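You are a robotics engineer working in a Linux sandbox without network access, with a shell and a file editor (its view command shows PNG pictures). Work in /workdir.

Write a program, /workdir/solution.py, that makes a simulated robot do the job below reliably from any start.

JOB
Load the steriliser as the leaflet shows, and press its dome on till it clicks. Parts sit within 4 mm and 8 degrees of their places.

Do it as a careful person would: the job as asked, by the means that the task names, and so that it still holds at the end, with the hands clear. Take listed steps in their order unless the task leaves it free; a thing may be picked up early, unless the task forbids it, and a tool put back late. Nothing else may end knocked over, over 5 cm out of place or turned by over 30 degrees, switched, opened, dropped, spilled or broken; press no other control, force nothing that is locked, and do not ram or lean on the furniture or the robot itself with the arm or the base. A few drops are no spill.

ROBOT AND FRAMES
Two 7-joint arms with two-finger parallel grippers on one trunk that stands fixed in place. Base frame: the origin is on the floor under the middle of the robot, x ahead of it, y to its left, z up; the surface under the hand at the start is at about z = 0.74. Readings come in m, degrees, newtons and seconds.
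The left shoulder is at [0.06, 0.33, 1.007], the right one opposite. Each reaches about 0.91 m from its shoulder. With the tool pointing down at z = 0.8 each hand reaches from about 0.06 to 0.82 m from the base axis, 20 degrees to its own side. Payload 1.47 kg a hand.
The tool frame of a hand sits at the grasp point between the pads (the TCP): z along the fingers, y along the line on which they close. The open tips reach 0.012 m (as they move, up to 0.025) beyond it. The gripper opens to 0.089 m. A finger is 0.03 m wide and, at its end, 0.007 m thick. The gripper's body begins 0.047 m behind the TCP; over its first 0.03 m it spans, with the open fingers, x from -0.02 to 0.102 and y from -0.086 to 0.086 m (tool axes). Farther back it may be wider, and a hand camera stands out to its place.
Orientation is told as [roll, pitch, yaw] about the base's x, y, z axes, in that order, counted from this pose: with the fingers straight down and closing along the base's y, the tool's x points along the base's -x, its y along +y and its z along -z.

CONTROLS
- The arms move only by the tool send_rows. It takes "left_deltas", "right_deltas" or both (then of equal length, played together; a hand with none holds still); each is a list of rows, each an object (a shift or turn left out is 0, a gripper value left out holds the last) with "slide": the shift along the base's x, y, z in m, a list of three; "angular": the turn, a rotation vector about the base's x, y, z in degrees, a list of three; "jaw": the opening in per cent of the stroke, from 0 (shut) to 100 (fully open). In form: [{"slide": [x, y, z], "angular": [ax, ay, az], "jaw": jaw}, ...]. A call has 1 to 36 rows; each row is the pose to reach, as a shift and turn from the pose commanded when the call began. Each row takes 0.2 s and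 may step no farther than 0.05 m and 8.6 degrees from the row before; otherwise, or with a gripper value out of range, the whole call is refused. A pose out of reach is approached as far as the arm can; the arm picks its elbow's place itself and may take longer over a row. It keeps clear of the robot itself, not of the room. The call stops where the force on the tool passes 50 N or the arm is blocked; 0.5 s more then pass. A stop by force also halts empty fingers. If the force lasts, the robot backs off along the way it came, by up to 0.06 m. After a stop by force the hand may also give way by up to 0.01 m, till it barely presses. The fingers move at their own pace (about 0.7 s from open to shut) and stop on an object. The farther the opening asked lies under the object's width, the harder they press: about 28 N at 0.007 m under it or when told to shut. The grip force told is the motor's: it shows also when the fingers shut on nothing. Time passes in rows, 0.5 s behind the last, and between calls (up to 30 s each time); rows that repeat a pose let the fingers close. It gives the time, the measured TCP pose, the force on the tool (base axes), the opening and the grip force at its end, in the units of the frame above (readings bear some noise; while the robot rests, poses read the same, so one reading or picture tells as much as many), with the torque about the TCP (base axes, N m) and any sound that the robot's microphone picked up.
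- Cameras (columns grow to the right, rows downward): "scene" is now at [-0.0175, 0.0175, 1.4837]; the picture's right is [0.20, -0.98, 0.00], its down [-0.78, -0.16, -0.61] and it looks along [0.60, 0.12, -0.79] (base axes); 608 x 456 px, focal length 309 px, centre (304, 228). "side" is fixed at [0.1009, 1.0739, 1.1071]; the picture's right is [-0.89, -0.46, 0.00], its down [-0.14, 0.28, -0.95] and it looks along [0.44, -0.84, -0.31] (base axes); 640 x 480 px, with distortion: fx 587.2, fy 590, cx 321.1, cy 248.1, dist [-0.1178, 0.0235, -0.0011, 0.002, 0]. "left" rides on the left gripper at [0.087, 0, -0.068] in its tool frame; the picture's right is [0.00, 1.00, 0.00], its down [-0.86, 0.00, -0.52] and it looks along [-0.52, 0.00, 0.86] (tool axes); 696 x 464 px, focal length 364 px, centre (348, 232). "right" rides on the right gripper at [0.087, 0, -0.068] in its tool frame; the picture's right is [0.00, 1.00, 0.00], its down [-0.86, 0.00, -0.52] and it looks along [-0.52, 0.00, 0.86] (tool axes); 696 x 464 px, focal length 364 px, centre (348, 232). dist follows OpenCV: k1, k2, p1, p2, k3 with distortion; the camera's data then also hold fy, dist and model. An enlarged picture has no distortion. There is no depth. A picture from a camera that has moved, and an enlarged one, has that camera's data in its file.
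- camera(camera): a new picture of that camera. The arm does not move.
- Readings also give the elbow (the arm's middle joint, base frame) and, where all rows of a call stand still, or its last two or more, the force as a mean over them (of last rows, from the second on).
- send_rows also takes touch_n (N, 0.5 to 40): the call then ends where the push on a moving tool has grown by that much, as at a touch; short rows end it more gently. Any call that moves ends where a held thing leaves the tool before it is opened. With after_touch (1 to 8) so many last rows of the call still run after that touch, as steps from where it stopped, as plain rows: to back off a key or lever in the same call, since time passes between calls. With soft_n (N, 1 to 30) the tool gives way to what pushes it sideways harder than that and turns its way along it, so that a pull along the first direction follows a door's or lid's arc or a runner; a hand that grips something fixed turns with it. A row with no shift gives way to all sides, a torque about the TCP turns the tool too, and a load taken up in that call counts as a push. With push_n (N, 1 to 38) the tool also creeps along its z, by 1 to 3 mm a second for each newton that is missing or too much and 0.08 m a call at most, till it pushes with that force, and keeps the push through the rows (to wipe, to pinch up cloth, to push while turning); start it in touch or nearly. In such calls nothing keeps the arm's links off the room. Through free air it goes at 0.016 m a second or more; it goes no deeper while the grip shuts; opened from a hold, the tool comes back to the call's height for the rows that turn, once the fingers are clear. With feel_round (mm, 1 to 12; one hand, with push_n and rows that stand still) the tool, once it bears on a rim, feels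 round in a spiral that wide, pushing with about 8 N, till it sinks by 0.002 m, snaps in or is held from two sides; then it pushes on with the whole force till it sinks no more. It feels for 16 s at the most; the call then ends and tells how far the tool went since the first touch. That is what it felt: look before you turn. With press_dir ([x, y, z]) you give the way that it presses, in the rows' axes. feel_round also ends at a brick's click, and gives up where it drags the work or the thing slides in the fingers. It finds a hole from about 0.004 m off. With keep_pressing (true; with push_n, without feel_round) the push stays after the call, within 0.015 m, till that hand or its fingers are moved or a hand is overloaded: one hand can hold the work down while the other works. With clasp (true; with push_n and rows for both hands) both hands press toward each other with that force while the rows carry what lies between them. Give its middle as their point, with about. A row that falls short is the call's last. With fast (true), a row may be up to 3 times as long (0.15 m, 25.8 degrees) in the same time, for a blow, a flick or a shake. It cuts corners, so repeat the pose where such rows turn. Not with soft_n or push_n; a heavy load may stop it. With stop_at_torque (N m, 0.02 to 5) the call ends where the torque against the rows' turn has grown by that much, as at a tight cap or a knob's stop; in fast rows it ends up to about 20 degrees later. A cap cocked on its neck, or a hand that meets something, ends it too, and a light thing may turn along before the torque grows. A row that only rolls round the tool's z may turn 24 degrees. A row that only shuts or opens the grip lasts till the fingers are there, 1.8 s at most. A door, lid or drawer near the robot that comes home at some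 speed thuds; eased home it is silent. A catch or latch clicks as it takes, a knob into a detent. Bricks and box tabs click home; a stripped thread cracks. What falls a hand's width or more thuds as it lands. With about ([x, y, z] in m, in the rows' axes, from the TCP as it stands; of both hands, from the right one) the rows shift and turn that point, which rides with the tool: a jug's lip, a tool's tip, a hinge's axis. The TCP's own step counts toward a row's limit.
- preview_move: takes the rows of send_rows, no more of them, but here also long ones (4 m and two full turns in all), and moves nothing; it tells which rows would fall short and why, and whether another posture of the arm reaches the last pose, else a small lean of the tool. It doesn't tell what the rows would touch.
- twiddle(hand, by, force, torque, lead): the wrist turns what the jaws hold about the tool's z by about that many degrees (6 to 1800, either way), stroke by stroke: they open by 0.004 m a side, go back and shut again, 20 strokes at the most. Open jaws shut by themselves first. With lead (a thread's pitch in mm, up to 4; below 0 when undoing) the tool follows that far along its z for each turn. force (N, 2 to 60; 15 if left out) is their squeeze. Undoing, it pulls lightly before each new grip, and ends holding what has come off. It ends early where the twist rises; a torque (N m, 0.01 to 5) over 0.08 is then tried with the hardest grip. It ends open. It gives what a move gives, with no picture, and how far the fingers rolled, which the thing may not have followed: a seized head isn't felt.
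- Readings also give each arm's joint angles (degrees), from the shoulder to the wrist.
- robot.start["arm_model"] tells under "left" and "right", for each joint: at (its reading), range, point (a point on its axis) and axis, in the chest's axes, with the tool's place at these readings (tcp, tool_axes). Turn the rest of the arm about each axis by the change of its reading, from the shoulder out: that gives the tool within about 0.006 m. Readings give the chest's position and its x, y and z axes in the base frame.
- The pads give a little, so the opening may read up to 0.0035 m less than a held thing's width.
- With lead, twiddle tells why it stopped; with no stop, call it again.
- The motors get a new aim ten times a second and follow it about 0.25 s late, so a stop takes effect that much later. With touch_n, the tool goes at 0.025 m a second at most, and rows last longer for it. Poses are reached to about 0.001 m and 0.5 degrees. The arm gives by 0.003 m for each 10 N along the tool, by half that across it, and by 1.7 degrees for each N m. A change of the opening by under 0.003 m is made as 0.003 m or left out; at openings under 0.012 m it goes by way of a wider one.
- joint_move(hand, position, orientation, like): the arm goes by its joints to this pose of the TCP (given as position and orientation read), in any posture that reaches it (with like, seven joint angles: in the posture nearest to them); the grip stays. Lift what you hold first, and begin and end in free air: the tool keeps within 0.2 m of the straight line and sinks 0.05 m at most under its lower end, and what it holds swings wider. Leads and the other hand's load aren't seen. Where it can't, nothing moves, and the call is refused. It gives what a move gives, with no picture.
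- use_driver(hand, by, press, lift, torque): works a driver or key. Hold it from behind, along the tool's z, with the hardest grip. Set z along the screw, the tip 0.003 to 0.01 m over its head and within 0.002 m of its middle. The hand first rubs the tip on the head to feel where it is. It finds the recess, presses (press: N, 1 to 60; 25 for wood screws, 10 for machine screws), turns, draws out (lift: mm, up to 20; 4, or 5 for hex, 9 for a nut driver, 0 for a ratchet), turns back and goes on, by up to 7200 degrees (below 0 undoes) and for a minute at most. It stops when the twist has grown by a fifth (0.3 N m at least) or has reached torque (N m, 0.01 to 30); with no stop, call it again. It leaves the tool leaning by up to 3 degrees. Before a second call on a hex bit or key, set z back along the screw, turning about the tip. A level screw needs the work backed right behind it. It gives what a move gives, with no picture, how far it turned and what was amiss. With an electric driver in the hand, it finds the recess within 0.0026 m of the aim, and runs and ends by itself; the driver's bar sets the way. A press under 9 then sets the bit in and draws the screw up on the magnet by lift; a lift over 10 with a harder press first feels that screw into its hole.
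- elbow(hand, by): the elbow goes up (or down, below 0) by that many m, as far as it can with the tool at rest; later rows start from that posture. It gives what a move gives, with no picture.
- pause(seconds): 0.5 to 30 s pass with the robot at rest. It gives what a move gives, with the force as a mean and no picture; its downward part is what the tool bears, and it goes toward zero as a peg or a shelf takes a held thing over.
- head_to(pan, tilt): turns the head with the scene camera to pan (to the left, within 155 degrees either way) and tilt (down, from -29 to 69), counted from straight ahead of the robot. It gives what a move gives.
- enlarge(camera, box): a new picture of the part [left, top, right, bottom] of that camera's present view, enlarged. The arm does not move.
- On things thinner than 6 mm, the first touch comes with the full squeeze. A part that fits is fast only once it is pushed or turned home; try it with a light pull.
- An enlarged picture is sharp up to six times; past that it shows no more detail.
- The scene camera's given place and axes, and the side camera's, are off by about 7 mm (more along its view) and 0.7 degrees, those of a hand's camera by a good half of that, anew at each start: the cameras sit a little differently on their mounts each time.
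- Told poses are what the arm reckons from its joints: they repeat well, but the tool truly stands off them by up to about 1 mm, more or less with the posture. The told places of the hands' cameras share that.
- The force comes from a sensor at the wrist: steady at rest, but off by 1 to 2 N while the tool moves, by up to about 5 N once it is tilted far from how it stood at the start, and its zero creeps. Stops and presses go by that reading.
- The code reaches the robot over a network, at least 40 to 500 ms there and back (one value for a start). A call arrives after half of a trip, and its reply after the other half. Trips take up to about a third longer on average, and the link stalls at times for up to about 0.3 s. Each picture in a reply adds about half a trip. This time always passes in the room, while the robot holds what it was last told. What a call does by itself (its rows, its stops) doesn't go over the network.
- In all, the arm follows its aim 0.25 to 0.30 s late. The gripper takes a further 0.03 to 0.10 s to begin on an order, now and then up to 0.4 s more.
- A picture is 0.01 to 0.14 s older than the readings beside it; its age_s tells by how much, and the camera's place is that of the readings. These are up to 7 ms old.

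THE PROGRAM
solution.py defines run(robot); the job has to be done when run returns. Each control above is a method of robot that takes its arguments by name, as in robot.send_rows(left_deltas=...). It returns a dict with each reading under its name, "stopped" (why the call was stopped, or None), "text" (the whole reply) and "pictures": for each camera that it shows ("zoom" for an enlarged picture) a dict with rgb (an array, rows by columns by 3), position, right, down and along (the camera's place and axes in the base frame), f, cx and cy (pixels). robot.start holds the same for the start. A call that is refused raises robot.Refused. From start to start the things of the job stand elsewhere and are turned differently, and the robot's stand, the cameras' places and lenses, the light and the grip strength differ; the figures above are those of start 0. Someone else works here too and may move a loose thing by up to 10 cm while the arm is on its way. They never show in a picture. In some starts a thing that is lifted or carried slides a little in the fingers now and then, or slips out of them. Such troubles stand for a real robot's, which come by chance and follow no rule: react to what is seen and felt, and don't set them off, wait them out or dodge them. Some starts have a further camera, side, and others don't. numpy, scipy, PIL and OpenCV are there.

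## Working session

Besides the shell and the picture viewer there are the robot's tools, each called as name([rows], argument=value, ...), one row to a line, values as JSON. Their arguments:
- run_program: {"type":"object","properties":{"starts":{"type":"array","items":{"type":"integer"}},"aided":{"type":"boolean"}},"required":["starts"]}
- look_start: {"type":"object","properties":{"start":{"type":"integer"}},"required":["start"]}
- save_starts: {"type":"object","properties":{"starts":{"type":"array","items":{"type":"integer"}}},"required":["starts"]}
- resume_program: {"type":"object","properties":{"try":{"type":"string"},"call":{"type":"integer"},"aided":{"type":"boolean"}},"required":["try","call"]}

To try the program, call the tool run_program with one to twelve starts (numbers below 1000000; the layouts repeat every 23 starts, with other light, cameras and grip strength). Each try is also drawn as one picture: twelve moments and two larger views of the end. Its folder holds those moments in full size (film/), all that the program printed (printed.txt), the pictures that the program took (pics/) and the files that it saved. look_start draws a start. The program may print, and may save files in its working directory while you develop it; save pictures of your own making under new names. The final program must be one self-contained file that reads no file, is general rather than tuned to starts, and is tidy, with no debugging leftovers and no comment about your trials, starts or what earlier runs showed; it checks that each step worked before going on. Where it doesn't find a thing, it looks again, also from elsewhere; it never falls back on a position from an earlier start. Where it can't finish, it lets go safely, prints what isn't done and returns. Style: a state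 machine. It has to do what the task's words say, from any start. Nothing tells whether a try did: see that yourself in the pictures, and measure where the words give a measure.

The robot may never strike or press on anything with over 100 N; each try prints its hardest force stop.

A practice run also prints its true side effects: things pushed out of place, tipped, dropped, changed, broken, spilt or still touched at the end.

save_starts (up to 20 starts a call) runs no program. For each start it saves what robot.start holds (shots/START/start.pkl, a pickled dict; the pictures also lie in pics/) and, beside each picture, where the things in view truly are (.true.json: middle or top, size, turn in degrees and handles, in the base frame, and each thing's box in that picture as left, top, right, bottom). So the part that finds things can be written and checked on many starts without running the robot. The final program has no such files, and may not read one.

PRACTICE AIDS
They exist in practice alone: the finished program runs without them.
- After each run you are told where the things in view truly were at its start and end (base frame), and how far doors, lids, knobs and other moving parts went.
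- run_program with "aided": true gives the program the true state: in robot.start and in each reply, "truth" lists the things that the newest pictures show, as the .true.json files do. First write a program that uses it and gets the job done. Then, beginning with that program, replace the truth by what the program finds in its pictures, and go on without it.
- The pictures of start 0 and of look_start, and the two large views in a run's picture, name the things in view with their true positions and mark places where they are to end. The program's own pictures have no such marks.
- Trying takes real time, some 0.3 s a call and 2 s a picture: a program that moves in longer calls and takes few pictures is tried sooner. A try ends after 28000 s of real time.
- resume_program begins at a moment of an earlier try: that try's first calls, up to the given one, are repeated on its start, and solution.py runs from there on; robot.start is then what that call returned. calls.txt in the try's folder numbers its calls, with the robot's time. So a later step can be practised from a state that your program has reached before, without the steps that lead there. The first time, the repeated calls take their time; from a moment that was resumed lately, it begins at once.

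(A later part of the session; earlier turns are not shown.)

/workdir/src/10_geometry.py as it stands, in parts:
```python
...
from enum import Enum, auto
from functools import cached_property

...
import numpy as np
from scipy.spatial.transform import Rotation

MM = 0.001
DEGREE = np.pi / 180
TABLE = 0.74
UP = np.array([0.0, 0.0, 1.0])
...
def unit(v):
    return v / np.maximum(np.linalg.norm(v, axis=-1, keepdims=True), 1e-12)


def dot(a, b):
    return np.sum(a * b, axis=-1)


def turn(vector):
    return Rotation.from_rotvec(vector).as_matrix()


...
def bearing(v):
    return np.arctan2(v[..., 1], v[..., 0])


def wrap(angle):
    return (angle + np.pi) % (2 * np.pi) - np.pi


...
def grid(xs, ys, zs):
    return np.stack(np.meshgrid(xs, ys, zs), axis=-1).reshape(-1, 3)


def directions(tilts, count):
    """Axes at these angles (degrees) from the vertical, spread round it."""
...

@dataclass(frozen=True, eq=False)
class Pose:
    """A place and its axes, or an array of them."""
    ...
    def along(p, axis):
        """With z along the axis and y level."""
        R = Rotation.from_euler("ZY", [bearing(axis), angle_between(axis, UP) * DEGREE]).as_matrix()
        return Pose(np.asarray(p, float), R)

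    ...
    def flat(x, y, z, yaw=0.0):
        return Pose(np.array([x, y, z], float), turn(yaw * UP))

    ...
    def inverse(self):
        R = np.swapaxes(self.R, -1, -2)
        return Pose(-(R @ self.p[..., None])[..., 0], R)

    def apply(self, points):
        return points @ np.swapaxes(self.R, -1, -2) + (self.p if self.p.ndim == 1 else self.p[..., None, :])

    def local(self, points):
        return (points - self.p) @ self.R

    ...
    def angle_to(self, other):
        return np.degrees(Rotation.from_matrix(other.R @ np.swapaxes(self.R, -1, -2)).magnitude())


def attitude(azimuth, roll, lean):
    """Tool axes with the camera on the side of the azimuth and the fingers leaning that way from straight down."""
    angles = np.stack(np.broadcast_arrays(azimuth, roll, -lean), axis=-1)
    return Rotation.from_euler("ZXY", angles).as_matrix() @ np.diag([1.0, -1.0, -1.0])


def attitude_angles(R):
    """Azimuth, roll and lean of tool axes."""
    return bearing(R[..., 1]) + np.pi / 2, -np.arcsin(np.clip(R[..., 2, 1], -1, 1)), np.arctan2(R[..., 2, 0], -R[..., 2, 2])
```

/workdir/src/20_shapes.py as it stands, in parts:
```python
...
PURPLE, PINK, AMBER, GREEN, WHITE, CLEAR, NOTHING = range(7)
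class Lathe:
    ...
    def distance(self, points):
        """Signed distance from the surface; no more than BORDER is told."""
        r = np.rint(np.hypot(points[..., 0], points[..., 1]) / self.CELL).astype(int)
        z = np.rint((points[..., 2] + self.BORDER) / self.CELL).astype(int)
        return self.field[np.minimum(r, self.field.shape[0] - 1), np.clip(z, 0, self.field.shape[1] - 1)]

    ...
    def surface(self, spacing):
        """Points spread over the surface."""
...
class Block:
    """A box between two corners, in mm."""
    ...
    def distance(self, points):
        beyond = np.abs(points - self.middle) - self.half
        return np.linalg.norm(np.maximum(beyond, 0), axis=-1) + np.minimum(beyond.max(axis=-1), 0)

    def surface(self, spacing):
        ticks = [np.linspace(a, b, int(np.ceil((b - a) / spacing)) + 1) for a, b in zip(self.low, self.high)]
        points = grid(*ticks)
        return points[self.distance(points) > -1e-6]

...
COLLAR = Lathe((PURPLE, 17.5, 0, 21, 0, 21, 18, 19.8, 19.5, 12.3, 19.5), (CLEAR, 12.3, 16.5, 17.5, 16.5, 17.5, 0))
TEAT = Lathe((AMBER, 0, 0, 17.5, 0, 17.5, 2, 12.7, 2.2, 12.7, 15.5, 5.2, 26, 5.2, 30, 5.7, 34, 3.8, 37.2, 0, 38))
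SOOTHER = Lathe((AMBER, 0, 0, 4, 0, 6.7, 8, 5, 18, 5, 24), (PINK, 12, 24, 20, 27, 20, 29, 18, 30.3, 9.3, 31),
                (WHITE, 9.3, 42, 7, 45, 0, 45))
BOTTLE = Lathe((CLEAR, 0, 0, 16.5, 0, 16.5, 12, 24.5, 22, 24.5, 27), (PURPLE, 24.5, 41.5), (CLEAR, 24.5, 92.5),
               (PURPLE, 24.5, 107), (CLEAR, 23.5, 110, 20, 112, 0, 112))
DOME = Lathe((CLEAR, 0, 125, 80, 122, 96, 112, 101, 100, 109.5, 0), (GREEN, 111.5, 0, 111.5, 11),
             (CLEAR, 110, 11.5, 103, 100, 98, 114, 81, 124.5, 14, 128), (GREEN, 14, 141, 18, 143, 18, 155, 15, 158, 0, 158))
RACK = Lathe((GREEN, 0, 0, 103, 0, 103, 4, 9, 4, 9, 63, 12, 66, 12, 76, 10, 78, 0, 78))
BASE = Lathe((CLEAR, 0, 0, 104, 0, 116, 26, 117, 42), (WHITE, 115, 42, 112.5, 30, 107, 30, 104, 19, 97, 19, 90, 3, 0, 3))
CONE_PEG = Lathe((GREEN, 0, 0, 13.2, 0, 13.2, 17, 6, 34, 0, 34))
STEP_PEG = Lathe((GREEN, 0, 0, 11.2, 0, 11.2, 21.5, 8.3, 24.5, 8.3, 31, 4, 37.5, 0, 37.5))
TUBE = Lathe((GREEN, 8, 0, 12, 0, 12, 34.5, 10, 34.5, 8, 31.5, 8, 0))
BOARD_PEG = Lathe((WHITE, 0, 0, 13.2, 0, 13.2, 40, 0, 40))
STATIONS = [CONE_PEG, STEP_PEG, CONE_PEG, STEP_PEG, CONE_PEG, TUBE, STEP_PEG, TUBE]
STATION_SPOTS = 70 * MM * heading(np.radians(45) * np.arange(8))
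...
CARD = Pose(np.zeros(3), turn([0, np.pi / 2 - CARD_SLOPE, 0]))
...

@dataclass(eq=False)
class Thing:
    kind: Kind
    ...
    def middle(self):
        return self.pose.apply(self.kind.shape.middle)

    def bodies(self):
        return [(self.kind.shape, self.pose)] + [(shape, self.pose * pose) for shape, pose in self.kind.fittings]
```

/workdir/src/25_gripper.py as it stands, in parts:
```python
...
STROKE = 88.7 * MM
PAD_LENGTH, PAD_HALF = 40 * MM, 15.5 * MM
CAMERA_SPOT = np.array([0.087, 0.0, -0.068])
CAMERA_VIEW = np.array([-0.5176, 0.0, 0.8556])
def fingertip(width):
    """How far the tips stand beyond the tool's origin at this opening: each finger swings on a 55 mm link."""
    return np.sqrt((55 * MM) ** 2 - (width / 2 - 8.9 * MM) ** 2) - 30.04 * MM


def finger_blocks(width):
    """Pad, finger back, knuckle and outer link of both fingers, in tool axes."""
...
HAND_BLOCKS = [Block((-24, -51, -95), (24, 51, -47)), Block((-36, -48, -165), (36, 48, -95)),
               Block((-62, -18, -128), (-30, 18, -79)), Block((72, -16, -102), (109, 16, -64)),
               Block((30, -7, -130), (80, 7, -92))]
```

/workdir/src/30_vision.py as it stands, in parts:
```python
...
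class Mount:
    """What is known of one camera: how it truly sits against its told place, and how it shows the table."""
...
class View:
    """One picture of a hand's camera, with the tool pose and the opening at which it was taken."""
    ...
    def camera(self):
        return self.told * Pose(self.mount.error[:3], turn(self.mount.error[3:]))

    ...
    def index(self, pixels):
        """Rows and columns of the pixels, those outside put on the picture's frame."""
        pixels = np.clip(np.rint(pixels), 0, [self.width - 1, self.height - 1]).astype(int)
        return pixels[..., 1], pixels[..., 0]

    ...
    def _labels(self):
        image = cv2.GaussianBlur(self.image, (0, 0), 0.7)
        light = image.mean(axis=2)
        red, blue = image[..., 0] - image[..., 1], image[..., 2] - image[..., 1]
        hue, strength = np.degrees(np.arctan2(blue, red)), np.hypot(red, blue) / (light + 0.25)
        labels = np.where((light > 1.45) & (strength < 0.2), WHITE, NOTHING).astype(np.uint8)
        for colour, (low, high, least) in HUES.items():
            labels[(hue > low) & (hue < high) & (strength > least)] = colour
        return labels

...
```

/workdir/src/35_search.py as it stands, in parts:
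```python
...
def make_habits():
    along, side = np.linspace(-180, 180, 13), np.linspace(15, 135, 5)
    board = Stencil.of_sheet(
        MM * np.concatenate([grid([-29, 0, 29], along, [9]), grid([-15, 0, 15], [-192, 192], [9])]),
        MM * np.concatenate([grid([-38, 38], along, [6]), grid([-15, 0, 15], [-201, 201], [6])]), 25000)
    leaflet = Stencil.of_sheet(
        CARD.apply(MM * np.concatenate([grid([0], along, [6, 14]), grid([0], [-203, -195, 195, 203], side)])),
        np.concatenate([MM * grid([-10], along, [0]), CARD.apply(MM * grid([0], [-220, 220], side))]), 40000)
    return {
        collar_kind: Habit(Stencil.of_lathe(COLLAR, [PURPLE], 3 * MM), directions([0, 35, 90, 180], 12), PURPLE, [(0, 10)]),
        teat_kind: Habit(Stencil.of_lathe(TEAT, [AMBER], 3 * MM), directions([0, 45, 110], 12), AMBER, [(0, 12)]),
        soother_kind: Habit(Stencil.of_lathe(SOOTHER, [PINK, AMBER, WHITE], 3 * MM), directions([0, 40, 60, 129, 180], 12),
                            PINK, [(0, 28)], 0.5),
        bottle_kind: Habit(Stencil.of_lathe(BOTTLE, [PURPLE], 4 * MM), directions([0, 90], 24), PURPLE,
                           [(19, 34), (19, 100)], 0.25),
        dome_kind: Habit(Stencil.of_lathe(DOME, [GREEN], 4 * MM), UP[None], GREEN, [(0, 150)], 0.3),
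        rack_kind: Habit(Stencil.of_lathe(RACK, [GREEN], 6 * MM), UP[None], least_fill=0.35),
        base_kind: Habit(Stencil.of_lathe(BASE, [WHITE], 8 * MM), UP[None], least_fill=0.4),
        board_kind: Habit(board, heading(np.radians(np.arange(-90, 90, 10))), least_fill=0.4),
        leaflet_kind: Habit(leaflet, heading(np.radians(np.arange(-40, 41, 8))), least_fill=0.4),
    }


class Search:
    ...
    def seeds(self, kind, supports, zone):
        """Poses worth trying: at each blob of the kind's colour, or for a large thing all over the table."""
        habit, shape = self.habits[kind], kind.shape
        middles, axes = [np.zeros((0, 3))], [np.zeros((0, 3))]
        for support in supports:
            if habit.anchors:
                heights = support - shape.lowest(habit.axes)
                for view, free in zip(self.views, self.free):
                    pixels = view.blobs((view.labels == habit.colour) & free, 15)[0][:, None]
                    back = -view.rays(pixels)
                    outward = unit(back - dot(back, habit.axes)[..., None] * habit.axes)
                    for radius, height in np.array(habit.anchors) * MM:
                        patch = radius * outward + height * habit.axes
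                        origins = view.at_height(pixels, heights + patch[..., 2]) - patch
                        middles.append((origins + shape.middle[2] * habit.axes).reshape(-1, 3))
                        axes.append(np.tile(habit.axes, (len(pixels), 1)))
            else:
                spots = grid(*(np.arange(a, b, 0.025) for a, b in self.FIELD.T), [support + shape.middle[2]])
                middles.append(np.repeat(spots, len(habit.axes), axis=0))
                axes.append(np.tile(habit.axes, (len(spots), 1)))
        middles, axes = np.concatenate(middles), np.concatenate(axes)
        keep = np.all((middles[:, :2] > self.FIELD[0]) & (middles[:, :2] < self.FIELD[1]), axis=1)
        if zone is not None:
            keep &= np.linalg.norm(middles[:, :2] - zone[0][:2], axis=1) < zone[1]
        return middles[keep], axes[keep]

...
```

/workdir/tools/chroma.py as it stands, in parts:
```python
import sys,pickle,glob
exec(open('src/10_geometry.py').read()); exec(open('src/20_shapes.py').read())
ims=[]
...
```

View /workdir/tmp/m.png

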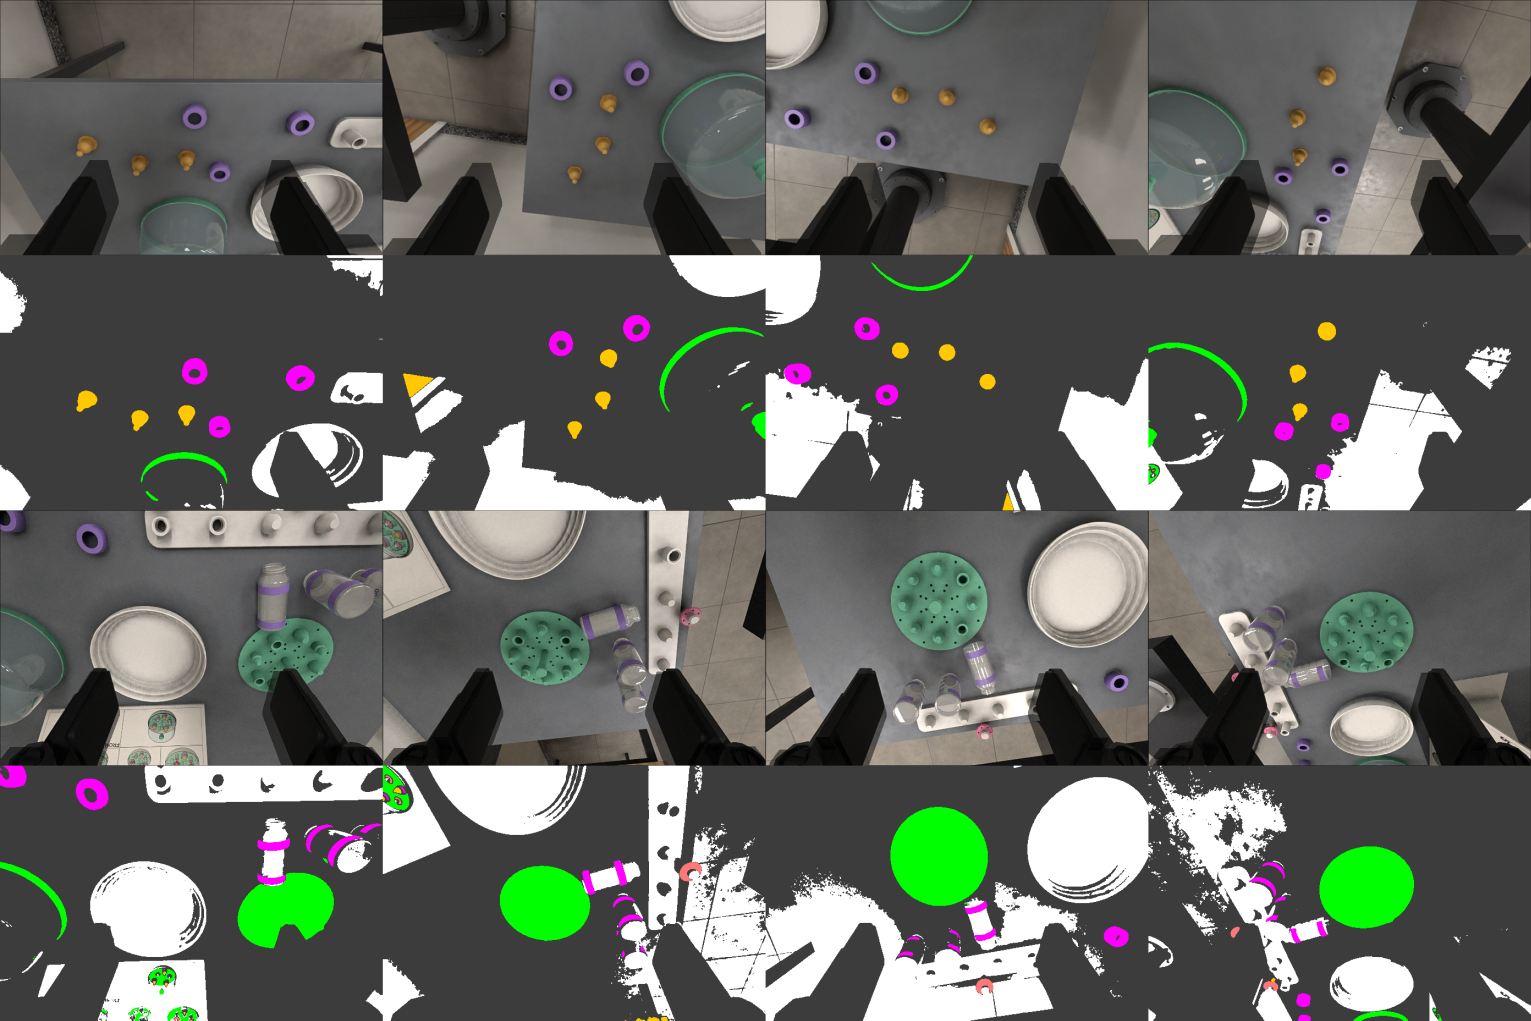

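```bash
cd /workdir && python3 - <<'EOF'
p='src/30_vision.py'; s=open(p).read()
s=s.replace('''        labels = np.where((light > 1.45) & (strength < 0.2), WHITE, NOTHING).astype(np.uint8)
''','''        bright = max(1.45, 0.4 + 0.53 * np.percentile(light, 98))
        labels = np.where((light > bright) & (strength < 0.2), WHITE, NOTHING).astype(np.uint8)
''')
open(p,'w').write(s)
p='src/35_search.py'; s=open(p).read()
s=s.replace("UP[None], GREEN, [(0, 150)], 0.3),","UP[None], least_fill=0.3),")
s=s.replace('''                spots = grid(*(np.arange(a, b, 0.025) for a, b in self.FIELD.T), [support + shape.middle[2]])
''','''                pitch = 0.015 if habit.stencil.revolves else 0.025
                spots = grid(*(np.arange(a, b, pitch) for a, b in self.FIELD.T), [support + shape.middle[2]])
''')
open(p,'w').write(s)

p='src/20_shapes.py'; s=open(p).read()
a=s.index('@dataclass(frozen=True, eq=False)\nclass Kind'); b=s.index('@dataclass(eq=False)\nclass Thing')
s=s[:a]+'''@dataclass(frozen=True)
class Grip:
    """A round stretch of a part that the pads can take, and how far under its width they are told to go (mm)."""
    radius: float
    low: float
    high: float
    squeeze: float = 8

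    @property
    def width(self):
        return 2 * self.radius * MM


@dataclass(frozen=True, eq=False)
class Kind:
    """A sort of thing. Rests are the tilts (degrees) from which it settles safely when let go on the table."""
    name: str
    count: int
    shape: object
    fittings: tuple = ()
    grips: tuple = ()
    rests: tuple = (0,)
    least_share: float = 0.45


def fittings_at(shapes, spots):
    return tuple((shape, Pose.flat(*spot)) for shape, spot in zip(shapes, spots))


collar_kind = Kind("collar", 3, COLLAR, grips=(Grip(21, 0, 18),), rests=(0, 20, 90, 105))
teat_kind = Kind("teat", 3, TEAT, grips=(Grip(12.7, 2.5, 15.5, 5),), rests=(0, 22))
soother_kind = Kind("soother", 2, SOOTHER, grips=(Grip(9.3, 31, 42), Grip(20, 26, 30)), rests=(59, 72))
bottle_kind = Kind("bottle", 3, BOTTLE, grips=(Grip(24.5, 72, 107),), least_share=0.15)
dome_kind = Kind("dome", 1, DOME, grips=(Grip(18, 143, 155),), least_share=0.3)
rack_kind = Kind("rack", 1, RACK, fittings_at(STATIONS, STATION_SPOTS), (Grip(12, 66, 76),), least_share=0.25)
base_kind = Kind("base", 1, BASE, least_share=0.35)
board_kind = Kind("board", 1, Block((-32, -195, 0), (32, 195, 9.5)),
                  fittings_at([BOARD_PEG] * 5, [(0, y * MM, 0) for y in (-166, -83, 0, 83, 166)]))
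leaflet_kind = Kind("leaflet", 1, Block((0, -210, 0), (190, 210, 5)), ((Block((0, -210, 0), (5, 210, 330)), CARD),))

# The leaflet's steps in their order; for the small parts, the pegs they go on and their height (mm) over the rack's foot.
STEPS = [rack_kind, collar_kind, teat_kind, soother_kind, bottle_kind, dome_kind]
PLACES = {collar_kind: (STEP_PEG, 4), teat_kind: (STEP_PEG, 23.5), soother_kind: (TUBE, 10.5), bottle_kind: (CONE_PEG, 4)}


'''+s[b:]
open(p,'w').write(s)
EOF
cat >> src/25_gripper.py <<'EOF'


@cache
def gripper_points(width, closed):
    """Points all over the gripper at that opening, and on the tips as far out as they swing in closing."""
    fingers = finger_blocks(width)
    points = [block.surface(6 * MM) for block in fingers[:4]] + [block.surface(11 * MM) for block in fingers[4:]]
    tips = np.concatenate(points[:4])
    tips = tips[tips[:, 2] > fingertip(width) - 9 * MM] + (fingertip(closed) - fingertip(width)) * UP
    return np.concatenate([tips] + points + [block.surface(16 * MM) for block in HAND_BLOCKS])
EOF
sed -i 's/from functools import cached_property/from functools import cache, cached_property/' src/10_geometry.py
cat > src/40_arm.py <<'EOF'
# ---------------------------------------------------------------- room to move

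class Terrain:
    """Heights of the things over the table, widened by several margins. What is above it can go straight up or down."""
    CORNER, SIZE = np.array([0.0, -0.9]), np.array([1450, 1900])
    MARGINS = (1, 2, 3, 5, 8, 15)

    def __init__(self, things, floor=TABLE):
        heights = np.full(self.SIZE, floor, np.float32)
        for thing in things:
            for shape, pose in thing.bodies():
                points = pose.apply(shape.skin)
                np.maximum.at(heights.ravel(), self.cells(points), points[:, 2].astype(np.float32))
        heights = cv2.morphologyEx(heights, cv2.MORPH_CLOSE, np.ones((3, 3), np.uint8))
        self.maps = {}
        for margin, growth in zip(self.MARGINS, np.diff(self.MARGINS, prepend=0)):
            heights = cv2.dilate(heights, cv2.getStructuringElement(cv2.MORPH_ELLIPSE, (2 * growth + 1,) * 2))
            self.maps[margin] = heights.ravel()

    def cells(self, points):
        rows, columns = (np.clip(((points[..., k] - self.CORNER[k]) / MM).astype(int), 0, self.SIZE[k] - 1) for k in (0, 1))
        return rows * self.SIZE[1] + columns

    def gap(self, points, margin=15):
        """How far each set of points is above what lies within the margin (mm) of it."""
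        return np.min(points[..., 2] - self.maps[margin][self.cells(points)], axis=-1)

    def clearance(self, points):
        """The room (mm) round each set of points; room below counts for more than room to the side."""
        cells = self.cells(points)
        return np.max([np.minimum(margin, 1.6 / MM * np.min(points[..., 2] - self.maps[margin][cells], axis=-1))
                       for margin in self.MARGINS[:-1]], axis=0)


# ---------------------------------------------------------------- the arms

class Interrupted(Exception):
    """A move did not end as planned."""


class Arm:
    SPAN = 0.635
    TWIST = 150 * DEGREE
    BALL = directions([90, 115, 145, 180], 10)

    def __init__(self, robot, side):
        self.robot, self.side, self.sign = robot, side, 1 if side == "left" else -1
        self.shoulder = np.array([0.06, 0.33 * self.sign, 1.007])
        self.parking = Pose(np.array([0.33, 0.5 * self.sign, 1.1]), attitude(20 * DEGREE * self.sign, 0.0, 0.0))
        self.mount = Mount()
        self.read(robot.start)

    def read(self, reply):
        R = Rotation.from_euler("xyz", reply[self.side + "_orientation"], degrees=True).as_matrix() @ np.diag([-1.0, 1, -1])
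        self.tool = Pose(np.array(reply[self.side + "_position"], float), R)
        self.width = reply[self.side + "_grip_width"]
        self.force = np.array(reply[self.side + "_wrist_force"], float)
        self.last_joint = self.sign * reply[self.side + "_joint angles"][6] * DEGREE
        self.text = reply["text"]
        return reply

    def look(self):
        reply = self.read(self.robot.camera(camera=self.side))
        return View(reply["pictures"][self.side], self.mount, self.tool, self.width)

    # What the arm can do.

    def wrists(self, tools):
        behind = tools.p - 0.247 * tools.axis
        outward = (behind - self.shoulder) * [1, 1, 0]
        return behind - 0.076 * unit(outward - dot(outward, tools.axis)[..., None] * tools.axis)

    def twists(self, tools):
        """About how far the last joint is turned at these tool poses."""
        return wrap(attitude_angles(tools.R)[0] - bearing(self.wrists(tools) - self.shoulder))

    def ease(self, tools, lift=0.0):
        """A merit for each tool pose, with a lift above it; minus infinity where the arm cannot take it."""
        _, roll, lean = attitude_angles(tools.R)
        twist, wrist = self.twists(tools), self.wrists(tools) - self.shoulder
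        level = np.hypot(wrist[..., 0], wrist[..., 1])
        span = np.hypot(level, np.maximum(np.abs(wrist[..., 2]), wrist[..., 2] + lift))
        possible = ((span < self.SPAN) & (level > 0.17) & (wrist[..., 0] > 0.12) & (np.abs(twist) < self.TWIST)
                    & (lean > -42 * DEGREE) & (lean < 64 * DEGREE) & (np.abs(roll) < 22 * DEGREE))
        strain = ((lean / np.where(lean > 0, 38 * DEGREE, 28 * DEGREE)) ** 2 + (roll / (12 * DEGREE)) ** 2
                  + (twist / self.TWIST) ** 2 + (np.maximum(span - 0.56, 0) / 0.07) ** 2)
        return np.where(possible, -strain, -np.inf)

    def body(self, tools, points):
        """Points on the gripper (given in tool axes), the wrist and the forearm, for an array of tool poses."""
        wrists = self.wrists(tools)
        forearm = unit(unit(self.shoulder - wrists) + 0.15 * UP)
        balls = [(tools.p - back * tools.axis, 0.052) for back in (0.19, 0.23, 0.27)] + [(wrists, 0.065)]
        balls += [(wrists + along * forearm, 0.055) for along in (0.05, 0.1, 0.15, 0.2)]
        return np.concatenate([tools.apply(points)] + [middle[:, None] + r * self.BALL for middle, r in balls], axis=1)

    # Moving.

    def send(self, rows, **options):
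        return self.read(self.robot.send_rows(**{self.side + "_deltas": rows}, **options))["stopped"]

    def follow(self, poses, touch=None):
        """Goes through the poses, a row each. Tells whether a touch ended the move."""
        start = self.tool
        while poses:
            part, poses = poses[:36], poses[36:]
            rows = [{"slide": (pose.p - start.p).tolist(),
                     "angular": Rotation.from_matrix(pose.R @ start.R.T).as_rotvec(degrees=True).tolist()} for pose in part]
            stopped = self.send(rows, **({"touch_n": touch} if touch else {}))
            if stopped and touch and "touch" in stopped:
                return True
            if stopped:
                raise Interrupted(stopped)
            start = part[-1]
        return False

    @staticmethod
    def paced(path, step):
        """Poses along a path (an array of poses), no more than a step or six degrees apart."""
        effort = np.hypot(np.linalg.norm(np.diff(path.p, axis=0), axis=1) / step, path[:-1].angle_to(path[1:]) / 6.5)
        effort = np.concatenate([[0], np.cumsum(effort + 1e-6)])
        marks = np.linspace(0, effort[-1], int(effort[-1]) + 2)[1:]
        places = np.column_stack([np.interp(marks, effort, column) for column in path.p.T])
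        return [Pose(p, R) for p, R in zip(places, Slerp(effort, Rotation.from_matrix(path.R))(marks).as_matrix())]

    def line(self, start, goal, step):
        return self.paced(Pose(np.array([start.p, goal.p]), np.array([start.R, goal.R])), step)

    def glide(self, goal, step=0.02, touch=None):
        return self.follow(self.line(self.tool, goal, step), touch)

    def settle(self, goal):
        """Makes up what the arm fell short of a goal."""
        for _ in range(3):
            miss, askew = np.linalg.norm(goal.p - self.tool.p), self.tool.angle_to(goal)
            if miss < 0.7 * MM and askew < 0.4:
                return
            self.glide(goal)
        if np.linalg.norm(goal.p - self.tool.p) > 2.5 * MM or self.tool.angle_to(goal) > 2:
            raise Interrupted("the arm does not reach its pose")

    def route(self, goal, terrain, load):
        """A path to over the goal that keeps the last joint in range, the wrist in reach and everything over the terrain."""
        ends = []
        for pose in (self.tool, goal):
            azimuth, roll, lean = attitude_angles(pose.R)
            twist = self.twists(pose)
            if pose is self.tool and abs(twist) > 140 * DEGREE and twist * self.last_joint < 0:
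                twist -= np.sign(twist) * 2 * np.pi
            ends.append([*pose.p, bearing(self.wrists(pose) - self.shoulder) + twist, roll, lean])
        course = np.linspace(*ends, 70)
        path = Pose(course[:, :3], attitude(*course[:, 3:].T))
        points = np.concatenate([gripper_points(round(self.width, 3), round(self.width, 3)), load])
        height = TABLE
        for _ in range(2):
            height = max(height, np.max(path.p[:, 2] + 0.02 - terrain.gap(self.body(path, points))))
            path.p[:, 2] = np.maximum(path.p[:, 2], height)
            wrist = self.wrists(path) - self.shoulder
            level = np.hypot(wrist[:, 0], wrist[:, 1])
            allowed = np.clip(level, 0.16, np.sqrt((self.SPAN + 0.004) ** 2 - np.minimum(wrist[:, 2], 0.55) ** 2))
            path.p[:, :2] += wrist[:, :2] * (allowed / level - 1)[:, None]
        return path

    def travel(self, goal, terrain, load=np.zeros((0, 3))):
        """Up, over the terrain and down to the goal. The load is points on what the hand holds, in tool axes."""
        step = 0.03 if len(load) else 0.04
        path = self.route(goal, terrain, load)
        poses = self.paced(path, step)
        if path.p[0, 2] > self.tool.p[2] + 3 * MM:
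            poses = self.line(self.tool, path[0], step) + [path[0]] + poses
        if np.linalg.norm(path.p[-1] - goal.p) > MM:
            poses += [path[-1]] + self.line(path[-1], goal, step)
        self.follow(poses)
        if np.linalg.norm(goal.p - self.tool.p) > 4 * MM or self.tool.angle_to(goal) > 2:
            self.settle(goal)

    def set_jaw(self, width):
        self.send([{"jaw": float(np.clip(100 * width / STROKE, 0, 100))}])
EOF
sed -i 's/import Rotation$/import Rotation, Slerp/' src/10_geometry.py
cat > src/50_plan.py <<'EOF'
# ---------------------------------------------------------------- planning

@cache
def grasps_of(kind, grip):
    """The tool poses, in the part's frame, that close on the grip and touch the part nowhere else, and their merits."""
    lean, side, depth = grid(np.arange(-180, 180, 10) * DEGREE, np.arange(-12, 13, 3) * MM,
                             np.array([-2, 0.5, 2.5, 4, 6, 8, 11, 15, 20, 26]) * MM).T
    R, tip = attitude(0.0, 0.0, lean), fingertip(grip.width)
    spots = np.column_stack([side, np.zeros_like(side), tip - depth])
    tools = Pose((grip.low + grip.high) / 2 * MM * UP - dot(R, spots[:, None]), R)
    line = tools.inverse().apply(MM * grid([0], [0], np.linspace(grip.low, grip.high, 16)))
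    inside = np.min([PAD_HALF - np.abs(line[..., 0]), tip - line[..., 2], line[..., 2] - tip + PAD_LENGTH], axis=0)
    hold = np.clip((inside - MM) / (4 * MM), 0, 1).mean(axis=1) * (grip.high - grip.low)
    tools, hold = tools[hold > 3], hold[hold > 3]
    points = gripper_points(grip.width + 4 * MM, grip.width)
    margins = np.where(points[:, 2] > tip - PAD_LENGTH, 1.3 * MM, 1.7 * MM) + 3 * MM * (np.abs(points[:, 1]) < grip.width / 2)
    points = tools.apply(points)
    free = np.all([np.all(shape.distance(pose.local(points)) > margins, axis=1)
                   for shape, pose in Thing(kind, Pose.flat(0, 0, 0)).bodies()], axis=0)
    return tools[free], -20 / hold[free]


def stances(arm, pose, grasps, points, terrain):
    """For each grasp of a part at that pose, the best turn about the part's axis: its merit and its tool pose."""
    spins = Pose(np.zeros((24, 3)), turn(np.arange(24)[:, None] * 15 * DEGREE * UP))
    tools = (Pose.along(pose.p, pose.axis) * spins)[None] * grasps[:, None]
    merits = arm.ease(tools, lift=0.1)
    for subset in (points[:60:3], points[::7], points):
        open_ones = np.argwhere(np.isfinite(merits))
        for chunk in np.array_split(open_ones, len(open_ones) // 500 + 1):
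            which = tuple(chunk.T)
            room = terrain.clearance(arm.body(tools[which], subset) if subset is points else tools[which].apply(subset))
            merits[which] -= np.where(room < 1, np.inf, 16 / np.maximum(room, 1) * (subset is points))
    best = (np.arange(len(merits)), merits.argmax(axis=1))
    return merits[best], tools[best]


def viewpoint(arm, terrain, target, side, distance):
    """A tool pose from which the hand's camera sees the target, as near as may be from that side and distance."""
    azimuth, lean, farther = grid(np.arange(0, 360, 10) * DEGREE, np.arange(-20, 41, 10) * DEGREE, [1, 1.15, 1.35, 1.7]).T
    R = attitude(azimuth, 0.0, lean)
    tools = Pose(target - R @ CAMERA_SPOT - (distance * farther)[:, None] * (R @ CAMERA_VIEW), R)
    merits = arm.ease(tools) - (wrap(azimuth - side) / (20 * DEGREE)) ** 2 - 12 * (farther - 1)
    merits[terrain.gap(arm.body(tools, gripper_points(STROKE, STROKE))) < 0.02] = -np.inf
    return tools[np.argmax(merits)] if np.isfinite(merits.max()) else None


@dataclass
class Move:
    """One arm takes a part with the tool at the pick pose and sets it down at the goal."""
    merit: float
    arm: Arm
    part: Thing
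    grip: Grip
    opening: float
    pick: Pose
    goal: Pose
    held: Pose = None


class Planner:
    """Weighs the ways of moving one part among the other things."""
    RELEASE = 7 * MM

    def __init__(self, part, things):
        self.part, self.picks = part, {}
        self.with_part = Terrain(things)
        self.without = Terrain([thing for thing in things if thing is not part])

    def picks_of(self, arm, grip):
        """For each grasp: the merit, tool pose and opening of the best way to take the part."""
        if (arm, grip) not in self.picks:
            grasps, holds = grasps_of(self.part.kind, grip)
            widest = 2 * self.part.kind.shape.radius
            openings = [grip.width + 13 * MM, grip.width + 8 * MM]
            if self.part.pose.tilt > 20 and grip.width < widest < 0.05:
                openings.append(widest + 11 * MM)
            ways = [stances(arm, self.part.pose, grasps, gripper_points(opening, grip.width), self.with_part)
                    for opening in openings]
            best = np.argmax([merits for merits, _ in ways], axis=0)
            self.picks[arm, grip] = [(ways[k][0][i] + holds[i], ways[k][1][i], openings[k]) for i, k in enumerate(best)]
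        return self.picks[arm, grip]

    def best_move(self, arms, goal):
        moves = []
        for arm in arms:
            for grip in self.part.kind.grips:
                picks = self.picks_of(arm, grip)
                merits = np.array([pick[0] for pick in picks])
                usable = np.nonzero(np.isfinite(merits))[0]
                if len(usable):
                    merits = merits[usable] + self.places(arm, grip, grasps_of(self.part.kind, grip)[0][usable], goal)[0]
                    _, tool, opening = picks[usable[np.argmax(merits)]]
                    moves.append(Move(merits.max(), arm, self.part, grip, opening, tool, goal))
        return best_of(moves)

    def places(self, arm, grip, grasps, goal):
        return stances(arm, goal, grasps, gripper_points(grip.width + self.RELEASE, grip.width), self.without)


def best_of(moves):
    return max((move for move in moves if move and np.isfinite(move.merit)), key=lambda move: move.merit, default=None)
EOF
cat > tools/test_plan.py <<'EOF'
import sys,pickle,glob,time,json
for f in sorted(glob.glob('src/[12345]*.py')): exec(open(f).read())
K={'bottle collar':collar_kind,'latex teat':teat_kind,'steriliser base':base_kind,'peg rack':rack_kind,'steriliser dome':dome_kind,'soother':soother_kind,'upturned bottle':bottle_kind,'draining board':board_kind}
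class R: pass
if __name__=='__main__':
    t0=time.time()
    for k in STEPS:
        for g in k.grips:
            T,m=grasps_of(k,g); lean=np.degrees(attitude_angles(T.R)[2]).round()
            print(k.name,g,len(m),round(time.time()-t0,1),{int(l):round(float(-20/m[lean==l].max()),1) for l in np.unique(lean) if l>=0})
    print(len(gripper_points(.05,.04)))
EOF
python3 tools/test_plan.py
```

```text
rack Grip(radius=12, low=66, high=76, squeeze=8) 1132 0.8 {0: 10.0, 10: 10.0, 20: 10.0, 30: 10.0, 40: 10.0, 50: 10.0, 60: 10.0, 70: 10.0, 80: 10.0, 90: 10.0}
collar Grip(radius=21, low=0, high=18, squeeze=8) 2852 1.0 {0: 18.0, 10: 18.0, 20: 18.0, 30: 18.0, 40: 18.0, 50: 18.0, 60: 18.0, 70: 18.0, 80: 18.0, 90: 18.0, 100: 18.0, 110: 18.0, 120: 18.0, 130: 18.0, 140: 18.0, 150: 18.0, 160: 18.0, 170: 18.0}
teat Grip(radius=12.7, low=2.5, high=15.5, squeeze=5) 232 1.1 {0: 12.9, 10: 7.4, 20: 6.8, 30: 7.1, 40: 7.2, 50: 7.1, 60: 7.0, 70: 7.0, 80: 7.0, 90: 13.0, 100: 7.0}
soother Grip(radius=9.3, low=31, high=42, squeeze=8) 85 1.2 {0: 6.4, 10: 5.0, 20: 4.8, 30: 5.0, 40: 4.9, 70: 4.0, 80: 5.5, 90: 6.0}
soother Grip(radius=20, low=26, high=30, squeeze=8) 1550 1.3 {0: 4.0, 10: 4.0, 20: 4.0, 30: 4.0, 40: 4.0, 50: 4.0, 60: 4.0, 70: 4.0, 80: 4.0, 90: 4.0, 100: 4.0, 110: 4.0, 120: 4.0, 130: 4.0, 140: 4.0, 150: 4.0, 160: 4.0, 170: 4.0}
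bottle Grip(radius=24.5, low=72, high=107, squeeze=8) 2140 1.4 {0: 32.1, 10: 32.6, 20: 33.4, 30: 34.8, 40: 34.2, 50: 30.6, 60: 27.1, 70: 25.0, 80: 23.9, 90: 23.7, 100: 23.9, 110: 25.0, 120: 27.1, 130: 28.4, 140: 10.9}
dome Grip(radius=18, low=143, high=155, squeeze=8) 709 1.6 {0: 12.0, 10: 12.0, 20: 12.0, 30: 12.0, 40: 12.0, 50: 12.0, 60: 12.0, 70: 12.0, 80: 12.0}
1160
```

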